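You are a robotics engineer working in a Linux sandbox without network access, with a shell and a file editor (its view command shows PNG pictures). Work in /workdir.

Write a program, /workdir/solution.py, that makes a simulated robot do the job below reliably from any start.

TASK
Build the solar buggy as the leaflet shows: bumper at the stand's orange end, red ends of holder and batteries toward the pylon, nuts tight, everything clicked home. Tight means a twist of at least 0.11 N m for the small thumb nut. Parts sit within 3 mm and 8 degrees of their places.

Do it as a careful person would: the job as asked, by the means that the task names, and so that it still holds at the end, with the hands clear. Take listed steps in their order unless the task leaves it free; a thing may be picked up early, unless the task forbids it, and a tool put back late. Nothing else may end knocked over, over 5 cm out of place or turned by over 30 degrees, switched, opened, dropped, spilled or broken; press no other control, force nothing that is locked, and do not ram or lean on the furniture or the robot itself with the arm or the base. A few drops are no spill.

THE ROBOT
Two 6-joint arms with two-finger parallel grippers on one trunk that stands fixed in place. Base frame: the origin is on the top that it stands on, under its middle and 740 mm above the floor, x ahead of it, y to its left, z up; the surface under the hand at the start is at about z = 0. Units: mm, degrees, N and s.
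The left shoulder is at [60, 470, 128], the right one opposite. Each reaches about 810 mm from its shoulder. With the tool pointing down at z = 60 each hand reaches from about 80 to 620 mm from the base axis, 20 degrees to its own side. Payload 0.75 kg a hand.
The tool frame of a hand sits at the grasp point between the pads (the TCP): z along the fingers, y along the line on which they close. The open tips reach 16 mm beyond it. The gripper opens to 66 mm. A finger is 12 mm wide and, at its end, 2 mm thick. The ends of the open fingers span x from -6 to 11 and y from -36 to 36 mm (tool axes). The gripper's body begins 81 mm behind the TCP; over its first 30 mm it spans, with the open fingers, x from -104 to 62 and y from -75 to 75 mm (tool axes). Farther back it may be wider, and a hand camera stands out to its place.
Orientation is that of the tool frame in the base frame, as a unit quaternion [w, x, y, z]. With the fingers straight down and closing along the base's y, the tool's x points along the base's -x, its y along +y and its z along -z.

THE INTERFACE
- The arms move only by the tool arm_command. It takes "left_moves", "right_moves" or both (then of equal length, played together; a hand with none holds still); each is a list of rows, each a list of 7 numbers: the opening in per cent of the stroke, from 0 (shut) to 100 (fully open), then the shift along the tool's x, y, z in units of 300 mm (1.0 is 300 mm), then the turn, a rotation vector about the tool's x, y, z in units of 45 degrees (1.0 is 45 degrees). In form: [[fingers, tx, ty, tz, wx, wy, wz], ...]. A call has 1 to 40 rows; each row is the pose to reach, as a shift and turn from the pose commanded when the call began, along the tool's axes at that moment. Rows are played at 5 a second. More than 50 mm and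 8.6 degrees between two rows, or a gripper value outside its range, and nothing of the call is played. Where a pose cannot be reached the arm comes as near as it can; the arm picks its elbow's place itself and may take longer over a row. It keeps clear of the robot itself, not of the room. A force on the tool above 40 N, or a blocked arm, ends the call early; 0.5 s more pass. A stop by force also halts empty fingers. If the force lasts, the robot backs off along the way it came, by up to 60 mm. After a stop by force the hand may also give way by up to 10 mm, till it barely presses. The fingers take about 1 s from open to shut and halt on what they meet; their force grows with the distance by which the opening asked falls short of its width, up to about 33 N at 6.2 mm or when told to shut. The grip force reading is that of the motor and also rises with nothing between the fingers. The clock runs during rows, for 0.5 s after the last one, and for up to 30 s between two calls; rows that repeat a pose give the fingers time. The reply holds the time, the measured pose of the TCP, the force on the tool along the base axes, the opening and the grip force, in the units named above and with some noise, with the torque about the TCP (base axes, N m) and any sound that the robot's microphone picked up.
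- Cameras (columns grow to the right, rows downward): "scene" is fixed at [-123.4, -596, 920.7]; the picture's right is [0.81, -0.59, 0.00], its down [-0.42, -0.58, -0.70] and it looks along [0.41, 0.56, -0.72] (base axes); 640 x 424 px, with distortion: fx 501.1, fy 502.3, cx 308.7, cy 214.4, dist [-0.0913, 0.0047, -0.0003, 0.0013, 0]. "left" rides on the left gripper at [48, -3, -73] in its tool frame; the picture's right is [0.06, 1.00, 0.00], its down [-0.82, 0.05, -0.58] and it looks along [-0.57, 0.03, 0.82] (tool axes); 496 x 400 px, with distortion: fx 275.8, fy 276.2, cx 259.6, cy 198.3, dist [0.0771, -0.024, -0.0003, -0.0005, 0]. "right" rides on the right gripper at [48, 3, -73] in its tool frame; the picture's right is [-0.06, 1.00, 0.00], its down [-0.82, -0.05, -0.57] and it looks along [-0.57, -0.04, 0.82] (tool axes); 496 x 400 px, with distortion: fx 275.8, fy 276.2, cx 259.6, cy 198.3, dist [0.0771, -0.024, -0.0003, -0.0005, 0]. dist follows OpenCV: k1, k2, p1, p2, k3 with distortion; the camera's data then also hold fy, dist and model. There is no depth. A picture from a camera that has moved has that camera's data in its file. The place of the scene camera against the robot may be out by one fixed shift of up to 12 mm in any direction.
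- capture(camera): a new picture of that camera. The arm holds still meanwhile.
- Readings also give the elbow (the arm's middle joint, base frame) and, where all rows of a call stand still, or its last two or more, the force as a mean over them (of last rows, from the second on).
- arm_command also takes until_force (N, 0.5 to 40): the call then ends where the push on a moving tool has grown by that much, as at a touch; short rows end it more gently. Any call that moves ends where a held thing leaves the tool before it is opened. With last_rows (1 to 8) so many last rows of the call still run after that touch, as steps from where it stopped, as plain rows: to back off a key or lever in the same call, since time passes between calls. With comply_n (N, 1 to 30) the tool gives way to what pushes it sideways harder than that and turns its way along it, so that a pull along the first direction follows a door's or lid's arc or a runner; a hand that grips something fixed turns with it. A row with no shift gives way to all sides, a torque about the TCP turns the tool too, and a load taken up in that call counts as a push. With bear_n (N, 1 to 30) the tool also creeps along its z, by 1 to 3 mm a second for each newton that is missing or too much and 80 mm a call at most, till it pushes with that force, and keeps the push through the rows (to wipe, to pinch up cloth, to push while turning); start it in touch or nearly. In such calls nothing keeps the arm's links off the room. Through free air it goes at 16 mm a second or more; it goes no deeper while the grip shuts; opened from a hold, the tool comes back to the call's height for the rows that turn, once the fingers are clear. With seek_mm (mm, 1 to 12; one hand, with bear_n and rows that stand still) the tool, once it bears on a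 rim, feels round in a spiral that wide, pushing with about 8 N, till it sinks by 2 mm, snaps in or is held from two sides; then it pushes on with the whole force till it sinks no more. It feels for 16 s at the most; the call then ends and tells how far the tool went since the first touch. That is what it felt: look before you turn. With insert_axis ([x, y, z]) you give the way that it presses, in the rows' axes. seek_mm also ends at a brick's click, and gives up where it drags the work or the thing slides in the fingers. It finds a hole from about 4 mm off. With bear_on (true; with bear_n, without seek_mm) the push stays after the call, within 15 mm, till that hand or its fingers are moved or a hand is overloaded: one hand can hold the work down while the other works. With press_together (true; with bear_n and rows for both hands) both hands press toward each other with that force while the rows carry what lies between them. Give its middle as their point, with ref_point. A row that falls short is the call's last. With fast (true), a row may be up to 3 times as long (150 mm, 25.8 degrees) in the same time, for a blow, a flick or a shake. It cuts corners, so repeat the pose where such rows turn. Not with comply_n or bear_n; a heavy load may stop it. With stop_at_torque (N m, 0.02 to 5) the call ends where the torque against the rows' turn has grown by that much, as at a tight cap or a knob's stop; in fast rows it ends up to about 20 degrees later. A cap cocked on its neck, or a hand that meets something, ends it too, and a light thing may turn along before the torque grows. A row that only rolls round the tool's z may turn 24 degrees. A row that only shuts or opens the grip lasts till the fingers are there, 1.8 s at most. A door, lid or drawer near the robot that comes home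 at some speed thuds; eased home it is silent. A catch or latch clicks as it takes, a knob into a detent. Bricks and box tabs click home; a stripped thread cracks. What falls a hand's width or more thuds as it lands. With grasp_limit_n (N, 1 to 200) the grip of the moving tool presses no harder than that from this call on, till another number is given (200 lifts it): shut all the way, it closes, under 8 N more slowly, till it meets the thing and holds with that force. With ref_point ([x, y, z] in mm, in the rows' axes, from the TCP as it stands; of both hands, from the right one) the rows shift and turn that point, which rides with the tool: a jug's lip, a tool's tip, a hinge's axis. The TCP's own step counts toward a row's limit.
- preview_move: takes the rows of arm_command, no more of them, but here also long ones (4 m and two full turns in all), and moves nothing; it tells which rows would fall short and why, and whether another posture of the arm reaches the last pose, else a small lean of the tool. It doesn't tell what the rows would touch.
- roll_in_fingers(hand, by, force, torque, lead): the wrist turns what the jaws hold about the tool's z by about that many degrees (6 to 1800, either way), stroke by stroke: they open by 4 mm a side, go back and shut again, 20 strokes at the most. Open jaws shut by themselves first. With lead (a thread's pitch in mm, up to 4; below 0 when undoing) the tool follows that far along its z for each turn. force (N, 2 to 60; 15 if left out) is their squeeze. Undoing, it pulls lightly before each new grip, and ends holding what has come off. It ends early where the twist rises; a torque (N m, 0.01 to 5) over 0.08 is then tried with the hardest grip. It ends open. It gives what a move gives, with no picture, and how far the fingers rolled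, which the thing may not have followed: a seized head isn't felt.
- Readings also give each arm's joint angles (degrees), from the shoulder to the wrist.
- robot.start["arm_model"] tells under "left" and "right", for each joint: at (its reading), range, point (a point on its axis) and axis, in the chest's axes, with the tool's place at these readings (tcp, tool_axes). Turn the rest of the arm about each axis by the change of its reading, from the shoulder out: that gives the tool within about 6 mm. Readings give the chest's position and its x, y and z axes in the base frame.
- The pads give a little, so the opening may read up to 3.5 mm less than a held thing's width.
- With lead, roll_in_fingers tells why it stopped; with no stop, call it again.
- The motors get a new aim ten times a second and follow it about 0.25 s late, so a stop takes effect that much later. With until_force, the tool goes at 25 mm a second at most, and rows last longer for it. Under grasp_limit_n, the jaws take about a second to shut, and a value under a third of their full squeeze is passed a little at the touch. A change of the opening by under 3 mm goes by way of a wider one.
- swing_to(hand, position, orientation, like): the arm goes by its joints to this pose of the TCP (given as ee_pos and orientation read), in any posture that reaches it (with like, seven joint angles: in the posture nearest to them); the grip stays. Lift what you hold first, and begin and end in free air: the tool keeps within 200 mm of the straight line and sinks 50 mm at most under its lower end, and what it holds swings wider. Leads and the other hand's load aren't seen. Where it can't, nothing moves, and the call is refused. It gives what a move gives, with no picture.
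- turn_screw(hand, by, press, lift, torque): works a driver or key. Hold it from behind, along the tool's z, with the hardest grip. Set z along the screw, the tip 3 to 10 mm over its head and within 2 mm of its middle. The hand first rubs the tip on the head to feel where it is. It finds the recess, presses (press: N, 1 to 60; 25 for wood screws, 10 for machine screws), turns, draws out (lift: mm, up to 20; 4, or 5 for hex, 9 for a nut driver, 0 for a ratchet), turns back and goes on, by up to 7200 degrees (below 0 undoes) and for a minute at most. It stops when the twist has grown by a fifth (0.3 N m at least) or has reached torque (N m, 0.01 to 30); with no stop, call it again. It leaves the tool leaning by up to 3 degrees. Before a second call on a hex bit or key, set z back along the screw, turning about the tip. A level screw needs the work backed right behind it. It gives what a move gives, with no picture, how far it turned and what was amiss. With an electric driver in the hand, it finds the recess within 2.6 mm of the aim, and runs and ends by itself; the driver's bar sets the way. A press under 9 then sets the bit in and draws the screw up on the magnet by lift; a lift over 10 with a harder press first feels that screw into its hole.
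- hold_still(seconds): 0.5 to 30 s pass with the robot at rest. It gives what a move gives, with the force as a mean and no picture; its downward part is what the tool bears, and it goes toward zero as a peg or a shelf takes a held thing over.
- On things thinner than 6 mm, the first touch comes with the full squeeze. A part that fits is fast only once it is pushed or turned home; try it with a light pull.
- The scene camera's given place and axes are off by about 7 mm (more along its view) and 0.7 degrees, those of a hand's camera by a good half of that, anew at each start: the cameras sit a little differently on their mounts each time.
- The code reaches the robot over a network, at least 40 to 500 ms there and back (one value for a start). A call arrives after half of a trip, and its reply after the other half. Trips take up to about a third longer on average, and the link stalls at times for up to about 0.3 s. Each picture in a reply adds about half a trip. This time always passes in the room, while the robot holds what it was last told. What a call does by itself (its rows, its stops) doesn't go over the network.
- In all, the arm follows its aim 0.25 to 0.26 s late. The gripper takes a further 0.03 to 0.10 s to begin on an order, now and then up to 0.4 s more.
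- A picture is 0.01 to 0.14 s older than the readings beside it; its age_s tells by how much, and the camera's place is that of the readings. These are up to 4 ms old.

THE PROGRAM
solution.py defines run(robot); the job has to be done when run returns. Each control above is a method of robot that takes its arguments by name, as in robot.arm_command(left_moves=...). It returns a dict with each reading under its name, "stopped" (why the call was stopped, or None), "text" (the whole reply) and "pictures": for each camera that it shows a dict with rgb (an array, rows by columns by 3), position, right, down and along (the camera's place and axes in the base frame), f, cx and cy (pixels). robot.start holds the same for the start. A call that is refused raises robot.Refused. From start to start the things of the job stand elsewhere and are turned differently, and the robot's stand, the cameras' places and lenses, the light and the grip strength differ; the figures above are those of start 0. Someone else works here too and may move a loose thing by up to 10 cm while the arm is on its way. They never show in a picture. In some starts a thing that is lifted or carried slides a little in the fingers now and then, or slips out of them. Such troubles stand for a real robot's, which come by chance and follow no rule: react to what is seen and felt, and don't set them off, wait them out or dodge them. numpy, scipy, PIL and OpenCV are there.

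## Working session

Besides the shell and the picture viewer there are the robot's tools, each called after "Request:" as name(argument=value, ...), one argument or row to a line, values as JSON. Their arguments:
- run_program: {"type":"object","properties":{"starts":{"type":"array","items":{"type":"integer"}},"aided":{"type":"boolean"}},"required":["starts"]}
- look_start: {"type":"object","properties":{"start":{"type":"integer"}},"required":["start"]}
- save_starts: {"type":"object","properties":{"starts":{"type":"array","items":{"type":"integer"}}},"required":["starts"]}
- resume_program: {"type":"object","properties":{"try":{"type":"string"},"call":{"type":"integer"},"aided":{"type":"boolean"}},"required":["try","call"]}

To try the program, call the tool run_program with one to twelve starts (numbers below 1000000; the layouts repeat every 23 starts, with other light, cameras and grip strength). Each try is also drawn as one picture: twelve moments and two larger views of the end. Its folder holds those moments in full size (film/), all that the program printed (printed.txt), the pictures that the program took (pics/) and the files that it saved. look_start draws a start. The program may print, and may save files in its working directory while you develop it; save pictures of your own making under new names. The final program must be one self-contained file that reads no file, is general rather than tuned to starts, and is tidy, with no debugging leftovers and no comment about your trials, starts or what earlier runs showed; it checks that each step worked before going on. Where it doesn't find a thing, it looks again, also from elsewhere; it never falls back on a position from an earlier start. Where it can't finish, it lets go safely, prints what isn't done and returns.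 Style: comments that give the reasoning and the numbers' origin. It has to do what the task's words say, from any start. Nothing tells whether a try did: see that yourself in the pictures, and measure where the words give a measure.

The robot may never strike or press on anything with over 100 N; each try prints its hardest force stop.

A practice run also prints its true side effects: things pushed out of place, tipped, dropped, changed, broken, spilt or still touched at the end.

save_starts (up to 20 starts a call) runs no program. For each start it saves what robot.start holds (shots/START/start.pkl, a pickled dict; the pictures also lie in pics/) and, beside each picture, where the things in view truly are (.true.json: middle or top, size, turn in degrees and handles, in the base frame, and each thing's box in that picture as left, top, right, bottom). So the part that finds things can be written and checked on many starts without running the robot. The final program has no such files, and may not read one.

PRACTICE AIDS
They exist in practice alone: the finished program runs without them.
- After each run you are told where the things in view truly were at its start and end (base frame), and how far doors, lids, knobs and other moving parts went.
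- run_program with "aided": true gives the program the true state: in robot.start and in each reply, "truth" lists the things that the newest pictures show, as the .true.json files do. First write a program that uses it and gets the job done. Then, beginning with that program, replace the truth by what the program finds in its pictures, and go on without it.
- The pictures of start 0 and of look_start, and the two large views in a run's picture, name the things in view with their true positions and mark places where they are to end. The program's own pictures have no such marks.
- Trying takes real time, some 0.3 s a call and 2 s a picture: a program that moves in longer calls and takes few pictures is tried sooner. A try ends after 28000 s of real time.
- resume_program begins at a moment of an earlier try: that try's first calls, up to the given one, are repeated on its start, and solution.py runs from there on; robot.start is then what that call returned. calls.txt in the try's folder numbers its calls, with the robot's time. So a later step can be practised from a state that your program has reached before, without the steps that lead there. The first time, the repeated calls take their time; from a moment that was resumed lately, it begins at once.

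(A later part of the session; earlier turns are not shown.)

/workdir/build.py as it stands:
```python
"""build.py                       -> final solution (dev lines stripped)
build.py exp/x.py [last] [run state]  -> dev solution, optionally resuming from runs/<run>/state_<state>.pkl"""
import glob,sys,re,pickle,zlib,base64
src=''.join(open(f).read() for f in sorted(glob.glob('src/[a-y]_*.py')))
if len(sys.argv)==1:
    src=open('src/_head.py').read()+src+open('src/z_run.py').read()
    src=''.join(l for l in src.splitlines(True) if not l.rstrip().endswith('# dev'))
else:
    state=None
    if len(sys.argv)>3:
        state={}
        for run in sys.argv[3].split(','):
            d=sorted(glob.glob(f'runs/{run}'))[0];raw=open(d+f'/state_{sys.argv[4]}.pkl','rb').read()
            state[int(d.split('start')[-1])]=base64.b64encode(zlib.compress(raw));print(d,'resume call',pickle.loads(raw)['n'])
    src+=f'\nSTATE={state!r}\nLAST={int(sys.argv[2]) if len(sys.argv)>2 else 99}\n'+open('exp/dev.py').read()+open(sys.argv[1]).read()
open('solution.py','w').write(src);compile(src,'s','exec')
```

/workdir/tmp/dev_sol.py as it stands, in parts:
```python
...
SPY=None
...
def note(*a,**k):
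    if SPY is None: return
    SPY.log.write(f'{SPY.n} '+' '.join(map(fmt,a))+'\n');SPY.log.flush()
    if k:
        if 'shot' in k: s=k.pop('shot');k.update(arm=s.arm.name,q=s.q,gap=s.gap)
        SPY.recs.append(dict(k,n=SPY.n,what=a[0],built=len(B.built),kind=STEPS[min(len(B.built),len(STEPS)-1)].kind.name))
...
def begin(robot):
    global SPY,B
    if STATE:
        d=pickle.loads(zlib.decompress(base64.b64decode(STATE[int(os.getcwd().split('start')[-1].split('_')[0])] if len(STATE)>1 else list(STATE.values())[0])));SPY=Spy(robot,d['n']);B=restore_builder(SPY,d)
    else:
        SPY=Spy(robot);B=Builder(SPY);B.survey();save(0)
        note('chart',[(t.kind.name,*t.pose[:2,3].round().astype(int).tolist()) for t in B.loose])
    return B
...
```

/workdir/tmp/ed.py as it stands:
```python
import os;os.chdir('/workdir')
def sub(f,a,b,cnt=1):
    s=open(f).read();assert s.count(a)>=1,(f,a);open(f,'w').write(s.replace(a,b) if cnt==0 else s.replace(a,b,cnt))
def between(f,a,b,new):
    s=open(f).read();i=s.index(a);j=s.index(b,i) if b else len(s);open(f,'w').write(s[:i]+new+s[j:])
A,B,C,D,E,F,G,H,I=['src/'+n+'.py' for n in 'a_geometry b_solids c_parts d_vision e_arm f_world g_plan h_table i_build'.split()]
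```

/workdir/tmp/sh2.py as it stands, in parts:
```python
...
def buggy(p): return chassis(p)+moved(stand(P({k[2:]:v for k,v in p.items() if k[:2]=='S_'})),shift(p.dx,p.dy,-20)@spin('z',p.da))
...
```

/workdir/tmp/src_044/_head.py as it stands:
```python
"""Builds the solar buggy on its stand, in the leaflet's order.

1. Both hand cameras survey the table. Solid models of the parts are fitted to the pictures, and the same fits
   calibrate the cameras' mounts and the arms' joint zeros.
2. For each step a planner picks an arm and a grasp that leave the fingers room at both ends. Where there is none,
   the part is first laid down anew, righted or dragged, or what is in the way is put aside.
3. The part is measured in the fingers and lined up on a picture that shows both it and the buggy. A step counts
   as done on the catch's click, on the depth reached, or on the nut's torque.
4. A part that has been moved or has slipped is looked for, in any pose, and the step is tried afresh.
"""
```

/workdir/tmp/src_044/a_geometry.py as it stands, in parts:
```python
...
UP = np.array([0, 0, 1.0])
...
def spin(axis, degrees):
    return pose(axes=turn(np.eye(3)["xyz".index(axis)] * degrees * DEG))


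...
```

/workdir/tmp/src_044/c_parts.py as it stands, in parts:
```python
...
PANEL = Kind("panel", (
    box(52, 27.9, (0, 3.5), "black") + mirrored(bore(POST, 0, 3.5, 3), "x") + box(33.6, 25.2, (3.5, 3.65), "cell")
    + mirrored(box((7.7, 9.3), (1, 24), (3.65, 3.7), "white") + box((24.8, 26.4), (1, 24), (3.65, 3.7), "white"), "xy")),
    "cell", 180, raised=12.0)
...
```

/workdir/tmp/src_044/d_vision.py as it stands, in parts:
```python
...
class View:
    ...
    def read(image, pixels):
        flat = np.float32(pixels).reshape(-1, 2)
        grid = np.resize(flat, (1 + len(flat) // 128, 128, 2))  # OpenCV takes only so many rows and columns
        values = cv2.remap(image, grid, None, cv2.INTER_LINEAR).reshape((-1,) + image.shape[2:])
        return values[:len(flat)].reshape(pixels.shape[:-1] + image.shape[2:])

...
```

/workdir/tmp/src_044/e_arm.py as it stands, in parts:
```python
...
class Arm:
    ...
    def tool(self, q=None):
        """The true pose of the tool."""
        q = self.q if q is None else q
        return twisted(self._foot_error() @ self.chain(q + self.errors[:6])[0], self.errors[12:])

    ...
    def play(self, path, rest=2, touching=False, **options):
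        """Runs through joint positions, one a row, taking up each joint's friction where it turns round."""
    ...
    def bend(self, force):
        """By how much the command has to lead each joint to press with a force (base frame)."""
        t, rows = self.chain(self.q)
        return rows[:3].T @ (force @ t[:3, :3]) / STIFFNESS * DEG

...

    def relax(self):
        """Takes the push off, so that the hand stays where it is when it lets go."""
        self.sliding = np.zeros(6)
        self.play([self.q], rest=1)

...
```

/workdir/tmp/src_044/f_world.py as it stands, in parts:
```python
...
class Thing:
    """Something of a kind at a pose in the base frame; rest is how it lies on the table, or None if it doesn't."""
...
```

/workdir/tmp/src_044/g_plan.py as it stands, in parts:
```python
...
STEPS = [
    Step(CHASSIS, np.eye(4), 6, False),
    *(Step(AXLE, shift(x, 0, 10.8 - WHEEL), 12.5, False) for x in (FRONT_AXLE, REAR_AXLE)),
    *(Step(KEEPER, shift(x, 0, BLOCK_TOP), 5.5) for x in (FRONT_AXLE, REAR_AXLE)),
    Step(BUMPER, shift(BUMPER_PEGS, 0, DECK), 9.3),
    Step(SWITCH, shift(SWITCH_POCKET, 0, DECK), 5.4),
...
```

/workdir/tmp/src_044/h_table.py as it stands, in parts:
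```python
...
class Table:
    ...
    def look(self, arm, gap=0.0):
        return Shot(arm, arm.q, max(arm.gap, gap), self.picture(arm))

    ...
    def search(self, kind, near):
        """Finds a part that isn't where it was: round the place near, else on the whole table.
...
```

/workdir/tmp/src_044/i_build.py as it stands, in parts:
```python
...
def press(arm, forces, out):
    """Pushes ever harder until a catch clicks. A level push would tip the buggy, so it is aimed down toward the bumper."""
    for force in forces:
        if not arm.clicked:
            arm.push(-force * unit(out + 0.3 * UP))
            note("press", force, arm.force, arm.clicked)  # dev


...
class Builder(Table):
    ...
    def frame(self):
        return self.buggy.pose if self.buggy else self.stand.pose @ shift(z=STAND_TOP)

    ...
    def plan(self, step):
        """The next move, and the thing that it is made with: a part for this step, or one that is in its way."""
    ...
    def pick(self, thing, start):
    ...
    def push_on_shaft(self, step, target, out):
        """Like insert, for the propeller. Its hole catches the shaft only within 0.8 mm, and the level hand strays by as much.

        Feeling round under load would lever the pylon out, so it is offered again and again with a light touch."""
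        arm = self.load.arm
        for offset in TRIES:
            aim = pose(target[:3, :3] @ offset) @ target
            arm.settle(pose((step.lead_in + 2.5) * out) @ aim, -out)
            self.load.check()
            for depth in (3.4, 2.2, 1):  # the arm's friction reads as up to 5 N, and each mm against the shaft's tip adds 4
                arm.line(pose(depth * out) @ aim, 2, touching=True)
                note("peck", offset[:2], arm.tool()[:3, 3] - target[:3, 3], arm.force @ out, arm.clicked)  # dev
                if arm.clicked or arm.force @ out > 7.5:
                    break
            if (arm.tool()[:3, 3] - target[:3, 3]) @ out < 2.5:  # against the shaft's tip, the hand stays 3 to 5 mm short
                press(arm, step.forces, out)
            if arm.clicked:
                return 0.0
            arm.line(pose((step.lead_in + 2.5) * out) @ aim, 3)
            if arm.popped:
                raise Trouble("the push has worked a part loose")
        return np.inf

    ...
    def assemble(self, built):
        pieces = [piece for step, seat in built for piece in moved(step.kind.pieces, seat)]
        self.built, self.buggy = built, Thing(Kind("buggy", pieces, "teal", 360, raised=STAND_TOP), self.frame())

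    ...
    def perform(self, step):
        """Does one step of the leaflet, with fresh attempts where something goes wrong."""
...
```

```bash
cd /workdir; cat exp/steps.py; cd tmp; cat > e144.py <<'EOF'
from ed import *
sub(E,'''    def relax(self):
''','''    def rub(self, force):
        """Presses straight down while the push leans all round, twice. At half the force it can't yet tip the buggy."""
        leans = [0.5 * min(k / 3, 1) * spin("z", 40 * k)[:3, 0] for k in range(21)] + [0 * UP]
        self.play([self.q + self.bend(force * (lean - UP)) for lean in leans], touching=True)

    def relax(self):
''')
sub(I,'''        press(arm, step.forces, out)
        note("tips"''','''        press(arm, step.forces, out)
        note("pre", arm.tool()[:3, 3] - target[:3, 3], arm.force)  # dev
        if step.kind is PANEL:  # 2 mm from home, its holes may rest on the posts' shoulders until it is slid about
            arm.rub(step.forces[0])
        note("tips"''')
EOF
python3 e144.py; cd ..; cat > exp/panel.py <<'EOF'
def run(robot):
    STEPS[:]=[STEPS[k] for k in (0,10,11,12)]+STEPS[1:10]+STEPS[13:]
    b=begin(robot)
    def tz(): return [(t['name'][:9],t['centre'],t['yaw']) for t in SPY.truth if t['name'] in('roof panel','buggy chassis')]
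    try:
        for s in STEPS[:3]: b.perform(s)
        step=STEPS[3];base=list(b.built)
        of=Builder.finish
        def fin(self,*a):
            self.look(self.busy);note('BEFORE',tz());of(self,*a);self.look(self.busy);note('AFTER',tz(),len(self.built))
        Builder.finish=fin
        for k in range(7):
            note('=====',k);b.perform(step);note('END',tz())
            seat=b.built[-1][1];b.assemble(base);th=Thing(PANEL,b.frame()@seat,None);b.loose.append(th);b.tried=[]
            if k<6:
                th,mv=b.plan(step);b.pick(th,mv.start);b.seat(step,mv.end)
                if len(b.built)==4:
                    note('DIRECT',tz());seat=b.built[-1][1];b.assemble(base);b.loose.append(Thing(PANEL,b.frame()@seat,None))
                    th,mv=b.plan(step);b.pick(th,mv.start);b.seat(step,mv.end)
                    if len(b.built)==4: note('DIRECT',tz());b.assemble(base);b.loose.append(Thing(PANEL,b.frame()@seat,None))
    except Exception: note(traceback.format_exc())
EOF
python3 build.py exp/panel.py 99
```

```text
def run(robot):
    b=None
    try:
        b=begin(robot)
        if 'prepare' in globals(): prepare(b)
        for step in STEPS[len(b.built):LAST]:
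            note('=====',len(b.built),step.kind.name,'t',round(SPY.t),'real',round(time.time()-SPY.t0))
            b.perform(step);save(len(b.built))
        import resource;note('DONE','t',round(SPY.t),'real',round(time.time()-SPY.t0),'MB',resource.getrusage(0).ru_maxrss//1024)
    except Exception:
        note(traceback.format_exc()[-900:]);pickle.dump(SPY.recs,open('recs.pkl','wb'))
    if b: b.withdraw()
```

Request:
run_program(
  starts=[108,121,95,102],
  aided=true,
)

```text
start 108: the program ran to its end; ended at 1156 s after 518 calls; force stops 0; side effects: none; picture: runs/045_start108/film.png
truly, at the start (base frame, mm): buggy chassis middle [420.0, -56.0, 28.0], turned -97.0 degrees; wheel axle middle [559.0, 309.0, 22.0], turned -152.0 degrees; wheel axle middle [107.0, 171.0, 22.0], turned 156.0 degrees; panel spacer middle [82.0, -138.0, 18.0], turned 93.0 degrees; panel spacer middle [176.0, -67.0, 18.0], turned 121.0 degrees; roof panel middle [435.0, -238.0, 14.0], turned -90.0 degrees; buggy motor middle [225.0, -200.0, 8.0], turned -140.0 degrees; axle keeper middle [255.0, 117.0, 5.0], turned 71.0 degrees; axle keeper middle [335.0, 103.0, 5.0], turned -8.0 degrees; bumper middle [235.0, 238.0, 7.0], turned -142.0 degrees; twin cell holder middle [426.0, 131.0, 9.0], turned 7.0 degrees; solar battery middle [430.0, 322.0, 7.0], turned 163.0 degrees; solar battery middle [212.0, 4.0, 7.0], turned -128.0 degrees; switch block middle [347.0, -161.0, 9.0], turned 90.0 degrees; small thumb nut middle [197.0, -251.0, 7.0], turned 58.0 degrees; small thumb nut middle [300.0, -323.0, 7.0], turned 67.0 degrees
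truly, at the end (base frame, mm): buggy chassis middle [285.0, -59.0, 48.0], turned -90.0 degrees; wheel axle middle [559.0, 309.0, 22.0], turned -152.0 degrees; wheel axle middle [107.0, 171.0, 22.0], turned 156.0 degrees; panel spacer middle [285.0, -15.0, 42.0], turned -71.0 degrees; panel spacer middle [285.0, -99.0, 42.0], turned 105.0 degrees; roof panel middle [285.0, -57.0, 62.0], turned 90.0 degrees; buggy motor middle [225.0, -200.0, 8.0], turned -140.0 degrees; axle keeper middle [255.0, 117.0, 5.0], turned 71.0 degrees; axle keeper middle [335.0, 103.0, 5.0], turned -8.0 degrees; bumper middle [235.0, 238.0, 7.0], turned -142.0 degrees; twin cell holder middle [426.0, 131.0, 9.0], turned 7.0 degrees; solar battery middle [430.0, 322.0, 7.0], turned 163.0 degrees; solar battery middle [212.0, 4.0, 7.0], turned -128.0 degrees; switch block middle [347.0, -161.0, 9.0], turned 90.0 degrees; small thumb nut middle [197.0, -251.0, 7.0], turned 58.0 degrees; small thumb nut middle [300.0, -323.0, 7.0], turned 67.0 degrees

start 121: the program ran to its end; ended at 2040 s after 923 calls; force stops 0; side effects: none; picture: runs/045_start121/film.png
truly, at the start (base frame, mm): buggy chassis middle [427.0, -81.0, 28.0], turned -92.0 degrees; wheel axle middle [104.0, -146.0, 22.0], turned -61.0 degrees; wheel axle middle [151.0, -10.0, 22.0], turned -85.0 degrees; panel spacer middle [224.0, -144.0, 18.0], turned 165.0 degrees; panel spacer middle [501.0, -400.0, 18.0], turned 87.0 degrees; roof panel middle [435.0, -288.0, 14.0], turned -90.0 degrees; buggy motor middle [272.0, -340.0, 8.0], turned 153.0 degrees; axle keeper middle [433.0, 307.0, 5.0], turned -143.0 degrees; axle keeper middle [346.0, 87.0, 5.0], turned -151.0 degrees; bumper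 middle [221.0, 128.0, 7.0], turned 22.0 degrees; twin cell holder middle [431.0, 95.0, 9.0], turned -118.0 degrees; solar battery middle [359.0, -53.0, 7.0], turned -116.0 degrees; solar battery middle [273.0, 89.0, 7.0], turned -119.0 degrees; switch block middle [149.0, -282.0, 9.0], turned -111.0 degrees; small thumb nut middle [194.0, -267.0, 7.0], turned -128.0 degrees; small thumb nut middle [196.0, -319.0, 7.0], turned 165.0 degrees
truly, at the end (base frame, mm): buggy chassis middle [285.0, -110.0, 48.0], turned -90.0 degrees; wheel axle middle [104.0, -146.0, 22.0], turned -61.0 degrees; wheel axle middle [151.0, -10.0, 22.0], turned -85.0 degrees; panel spacer middle [285.0, -65.0, 42.0], turned 38.0 degrees; roof panel middle [285.0, -107.0, 62.0], turned -90.0 degrees; axle keeper middle [433.0, 307.0, 5.0], turned -143.0 degrees; axle keeper middle [346.0, 87.0, 5.0], turned -151.0 degrees; bumper middle [221.0, 128.0, 7.0], turned 22.0 degrees; twin cell holder middle [431.0, 95.0, 9.0], turned -118.0 degrees; solar battery middle [359.0, -53.0, 7.0], turned -116.0 degrees; solar battery middle [273.0, 89.0, 7.0], turned -119.0 degrees; switch block middle [149.0, -282.0, 9.0], turned -111.0 degrees; small thumb nut middle [194.0, -267.0, 7.0], turned -128.0 degrees; small thumb nut middle [196.0, -319.0, 7.0], turned 165.0 degrees; motor pylon middle [361.0, -312.0, 34.0], turned -79.0 degrees; saddle clip middle [193.0, -152.0, 10.0], turned 177.0 degrees

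start 95: the program ran to its end; ended at 1592 s after 783 calls; force stops 0; side effects: none; picture: runs/045_start95/film.png
truly, at the start (base frame, mm): buggy chassis middle [206.0, -108.0, 28.0], turned -90.0 degrees; wheel axle middle [427.0, -36.0, 22.0], turned -94.0 degrees; wheel axle middle [187.0, 209.0, 22.0], turned -65.0 degrees; panel spacer middle [192.0, -283.0, 18.0], turned 176.0 degrees; panel spacer middle [368.0, -469.0, 18.0], turned 171.0 degrees; roof panel middle [486.0, -224.0, 14.0], turned -86.0 degrees; buggy motor middle [358.0, -355.0, 8.0], turned 172.0 degrees; axle keeper middle [226.0, 112.0, 5.0], turned -92.0 degrees; axle keeper middle [546.0, 317.0, 5.0], turned -119.0 degrees; bumper middle [319.0, 217.0, 7.0], turned -127.0 degrees; twin cell holder middle [614.0, 224.0, 9.0], turned -168.0 degrees; solar battery middle [406.0, 145.0, 7.0], turned 32.0 degrees; solar battery middle [474.0, 81.0, 7.0], turned 77.0 degrees; switch block middle [264.0, -258.0, 9.0], turned -92.0 degrees; small thumb nut middle [360.0, -227.0, 7.0], turned -74.0 degrees; small thumb nut middle [312.0, -271.0, 7.0], turned -54.0 degrees
truly, at the end (base frame, mm): buggy chassis middle [336.0, -59.0, 48.0], turned -90.0 degrees; wheel axle middle [427.0, -36.0, 22.0], turned -94.0 degrees; wheel axle middle [187.0, 209.0, 22.0], turned -65.0 degrees; panel spacer middle [336.0, -15.0, 42.0], turned -39.0 degrees; roof panel middle [336.0, -57.0, 62.0], turned 90.0 degrees; buggy motor middle [358.0, -355.0, 8.0], turned 172.0 degrees; axle keeper middle [226.0, 112.0, 5.0], turned -92.0 degrees; axle keeper middle [546.0, 317.0, 5.0], turned -119.0 degrees; bumper middle [319.0, 217.0, 7.0], turned -127.0 degrees; solar battery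 middle [406.0, 145.0, 7.0], turned 32.0 degrees; solar battery middle [474.0, 81.0, 7.0], turned 77.0 degrees; switch block middle [264.0, -258.0, 9.0], turned -92.0 degrees; small thumb nut middle [360.0, -227.0, 7.0], turned -74.0 degrees; small thumb nut middle [312.0, -271.0, 7.0], turned -54.0 degrees; motor pylon middle [409.0, -177.0, 34.0], turned 141.0 degrees; pusher propeller middle [434.0, -352.0, 7.0], turned -102.0 degrees

start 102: the program ran to its end; ended at 1410 s after 670 calls; force stops 1, the hardest at 40 N; side effects: none; picture: runs/045_start102/film.png
truly, at the start (base frame, mm): buggy chassis middle [383.0, 55.0, 28.0], turned -98.0 degrees; wheel axle middle [203.0, -21.0, 22.0], turned -145.0 degrees; wheel axle middle [138.0, 85.0, 22.0], turned 84.0 degrees; panel spacer middle [204.0, -110.0, 18.0], turned -27.0 degrees; panel spacer middle [521.0, -300.0, 18.0], turned -156.0 degrees; roof panel middle [441.0, -153.0, 14.0], turned -94.0 degrees; buggy motor middle [373.0, -225.0, 8.0], turned 150.0 degrees; axle keeper middle [246.0, 333.0, 5.0], turned 127.0 degrees; axle keeper middle [188.0, 182.0, 5.0], turned 152.0 degrees; bumper middle [267.0, 252.0, 7.0], turned 86.0 degrees; twin cell holder middle [393.0, 245.0, 9.0], turned -67.0 degrees; solar battery middle [467.0, 131.0, 7.0], turned 107.0 degrees; solar battery middle [323.0, 228.0, 7.0], turned 96.0 degrees; switch block middle [411.0, -386.0, 9.0], turned -125.0 degrees; small thumb nut middle [246.0, -151.0, 7.0], turned -166.0 degrees; small thumb nut middle [241.0, -250.0, 7.0], turned 51.0 degrees
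truly, at the end (base frame, mm): buggy chassis middle [284.0, 40.0, 48.0], turned -90.0 degrees; wheel axle middle [203.0, -21.0, 22.0], turned -145.0 degrees; wheel axle middle [138.0, 85.0, 22.0], turned 84.0 degrees; panel spacer middle [284.0, -1.0, 42.0], turned -164.0 degrees; roof panel middle [284.0, 41.0, 62.0], turned -90.0 degrees; buggy motor middle [373.0, -225.0, 8.0], turned 150.0 degrees; axle keeper middle [246.0, 333.0, 5.0], turned 127.0 degrees; axle keeper middle [188.0, 182.0, 5.0], turned 152.0 degrees; bumper middle [267.0, 252.0, 7.0], turned 86.0 degrees; twin cell holder middle [393.0, 245.0, 9.0], turned -67.0 degrees; solar battery middle [467.0, 131.0, 7.0], turned 107.0 degrees; solar battery middle [323.0, 228.0, 7.0], turned 96.0 degrees; switch block middle [411.0, -386.0, 9.0], turned -125.0 degrees; small thumb nut middle [246.0, -151.0, 7.0], turned -166.0 degrees; small thumb nut middle [241.0, -250.0, 7.0], turned 51.0 degrees; motor pylon middle [348.0, -153.0, 34.0], turned 7.0 degrees
stopped in row 5 (left hand): the force on the tool passed its limit at 40 N (the readings are from after the stop); the commanded pose is now the measured one; trying again
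```

```bash
cd /workdir; python3 - <<'EOF'
import glob,re
for f in sorted(glob.glob('runs/045_*/log.txt')):
    print(f);out=[]
    t=open(f).read();t=t[t.index('===== 0'):]
    for l in t.splitlines():
        w=l.split(' ',2)
        if len(w)<3: print(l);continue
        z=re.search(r"'roof pane', \[[^,]*, [^,]*, ([^\]]*)\]",l)
        if w[1] in('BEFORE','AFTER','END','DIRECT'):
            out.append(f"{w[1][0]}={z and z.group(1)}"+('!' if w[1]=='AFTER' and l.endswith('4') else ''))
            if w[1]=='END': print('  ',' '.join(out));out=[]
        elif w[1] in('pre','tips','moved','seated','sought'): out.append(f"{w[1][:2]}{float(re.findall(r'\[([^\]]*)\]',l)[0].split()[2]):.1f}")
        elif w[1]=='TROUBLE': out.append('TROUBLE')
EOF
grep -B8 "TROUBLE" runs/045_start102/log.txt | cut -c1-170
```

```text
runs/045_start102/log.txt
===== 0
   mo3.5 B=62.0 pr1.1 ti1.3 se1.2 A=62.0! E=62.0
252 steady
   mo2.5 B=64.0 pr2.0 ti2.1 A=63.0 B=63.0 pr1.0 ti1.1 se-0.6 A=62.0! E=62.0
316 steady
380 steady
   mo2.0 B=64.0 pr3.2 ti3.2 A=64.0 B=64.0 pr2.1 ti2.1 A=62.0 mo2.3 B=64.0 pr1.7 ti1.8 A=62.0 B=62.0 pr0.1 ti0.3 se0.1 A=62.0! E=62.0
434 steady
   mo2.1 B=64.0 pr3.4 ti1.3 se0.1 A=62.0! E=62.0
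475 steady
   mo2.5 B=64.0 pr3.2 ti3.1 A=64.0 B=64.0 pr3.0 ti1.4 se-0.2 A=62.0! E=62.0
530 steady
   mo1.3 B=62.0 pr1.8 ti1.9 A=62.0 B=62.0 pr1.3 ti1.4 se1.3 A=62.0! E=62.0
583 steady
642 steady
   mo2.7 B=64.0 pr2.2 ti2.2 A=64.0 B=64.0 pr3.6 ti1.6 A=62.0 mo3.1 B=64.0 pr1.9 ti0.1 se0.4 A=62.0! E=62.0
runs/045_start108/log.txt
===== 0
164 steady
   mo2.7 B=62.0 pr0.8 ti0.8 se1.0 A=62.0! E=62.0
207 steady
   mo2.6 B=64.0 pr2.6 ti2.7 A=64.0 B=64.0 pr2.6 ti0.7 se0.5 A=62.0! E=62.0
261 steady
   mo2.2 B=62.0 pr-0.2 ti-0.3 se0.3 A=62.0! E=62.0
353 steady
   mo2.1 B=64.0 pr2.5 ti2.7 A=64.0 B=64.0 pr3.1 ti3.1 A=62.0 mo1.6 B=64.0 pr1.9 ti2.0 A=64.0 B=64.0 pr2.0 ti-0.2 se0.1 A=62.0! E=62.0
403 steady
   mo2.9 B=62.0 pr0.9 ti1.1 se0.9 A=62.0! E=62.0
442 steady
   mo2.1 B=64.0 pr2.9 ti1.1 se1.0 A=62.0! E=62.0
483 steady
   mo2.6 B=64.0 pr2.9 ti3.0 A=62.0 B=62.0 pr0.0 ti-0.1 se0.1 A=62.0! E=62.0
runs/045_start121/log.txt
===== 0
156 steady
206 steady
267 steady
320 steady
   mo2.4 B=64.0 pr1.8 ti2.2 A=64.0 B=64.0 pr1.9 ti1.9 A=64.0 mo2.4 B=64.0 pr2.5 ti2.6 A=64.0 B=64.0 pr2.4 ti2.5 A=64.0 mo2.9 B=64.0 pr1.9 ti1.9 A=64.0 B=64.0 pr2.1 ti2.1 A=64.0 mo0.5 se-0.4 E=62.0
349 steady
404 steady
   mo2.3 B=64.0 pr2.0 ti2.1 A=64.0 B=64.0 pr1.8 ti1.9 A=64.0 mo0.9 se-0.7 E=62.0
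429 steady
   mo2.0 B=63.0 pr1.1 ti0.0 se0.1 A=62.0! E=62.0
469 steady
526 steady
   mo2.5 B=64.0 pr1.8 ti1.8 A=64.0 B=64.0 pr1.9 ti1.9 A=64.0 mo1.2 se-0.9 E=62.0
552 steady
606 steady
   mo2.5 B=64.0 pr2.0 ti1.9 A=64.0 B=64.0 pr1.7 ti1.8 A=64.0 mo2.3 B=64.0 pr3.0 ti3.0 A=62.0 B=62.0 pr0.2 ti0.2 se-0.6 A=62.0! E=62.0
657 steady
684 steady
744 steady
795 steady
846 steady
   mo0.5 se-0.7 D=62.0 mo2.6 B=64.0 pr2.0 ti2.0 A=64.0 B=64.0 pr1.9 ti2.0 A=62.0 mo2.1 B=64.0 pr2.8 ti2.6 A=64.0 B=64.0 pr2.4 ti2.5 A=64.0 mo2.0 B=64.0 pr1.9 ti1.8 A=64.0 B=64.0 pr1.9 ti2.0 A=62.0 mo0.5 se0.8 E=62.0
871 steady
894 steady
   mo0.1 se-0.7 D=62.0 mo1.0 se0.3 D=62.0 B=62.0 pr0.0 ti-0.1 se0.1 A=62.0! E=62.0
runs/045_start95/log.txt
===== 0
141 steady
   mo0.1 se-0.8 E=62.0
168 steady
   mo2.0 B=64.0 pr2.0 ti2.0 A=64.0 B=64.0 pr1.9 ti0.1 se0.1 A=62.0! E=62.0
224 steady
   mo1.7 B=64.0 pr2.0 ti-0.0 se0.2 A=62.0! E=62.0
259 steady
284 steady
   mo-0.3 se-0.5 D=62.0 mo0.3 se0.7 D=62.0 B=62.0 pr-0.1 ti0.1 se0.2 A=62.0! E=62.0
327 steady
378 steady
430 steady
478 steady
530 steady
   mo1.7 B=64.0 pr2.0 ti1.8 A=64.0 B=64.0 pr2.0 ti1.9 A=62.0 mo1.4 B=64.0 pr1.8 ti1.8 A=64.0 B=64.0 pr1.9 ti2.0 A=64.0 mo1.9 B=64.0 pr2.8 ti2.7 A=64.0 B=64.0 pr2.1 ti2.2 A=62.0 mo2.2 B=64.0 pr1.9 ti1.9 A=64.0 B=64.0 pr1.8 ti1.9 A=64.0 mo2.6 B=62.0 pr1.0 ti1.0 se0.5 A=62.0! E=62.0
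571 steady
618 steady
673 steady
   mo1.9 B=64.0 pr1.9 ti1.9 A=64.0 B=64.0 pr2.3 ti2.2 A=64.0 mo1.8 B=64.0 pr2.0 ti1.9 A=64.0 B=64.0 pr2.2 ti2.2 A=64.0 so-0.6 se-0.8 E=62.0
700 steady
748 steady
   mo1.6 B=64.0 pr1.7 ti1.7 A=64.0 B=64.0 pr2.0 ti2.0 A=64.0 mo1.4 B=64.0 pr2.0 ti2.1 A=64.0 B=64.0 pr0.9 ti0.1 se0.0 A=62.0! E=62.0
110 in [-0.73  0.21 48.18] [1.4 1.2 2.5] 12.90 False
111 moved [-1.25  1.03  1.35] [0.5 0.5 3.3] False
113 opened [ 0.36  0.08 -0.17] 25.80
114 travel 1 -0.10
115 travel 1 -0.10
117 hover 0.79 0.69 43 [-1.25  1.02  1.59]
117 base 0.71 578 [-1.4  -1.01  0.42] [-0.12  0.18  0.  ]
124    !  stopped in row 5 (left hand): the force on the tool passed its limit at 40 N (the readings are from after the stop); the commanded pose is now the mea
124 TROUBLE stopped in row 5 (left hand): the force on the tool passed its limit at 40 N (the readings are from after the stop); the commanded pose is now the measured on
```

```bash
cd /workdir && cp tmp/solution_044.py solution.py && cp tmp/src_044/* src/ && wc solution.py && python3 -c "import ast;ast.parse(open('solution.py').read());print('ok')" && grep -n "note(\|open(\|truth\|start 0\|trial\|TODO\|debug" solution.py | head -30; ls; ls src
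```

```text
  2755  19084 150007 solution.py
ok
__pycache__
build.py
exp
pics
runs
shots
solution.py
src
start0
tmp
_head.py
a_geometry.py
b_solids.py
c_parts.py
d_vision.py
e_arm.py
f_world.py
f_zstray.py
g_plan.py
h_table.py
i_build.py
z_run.py
```

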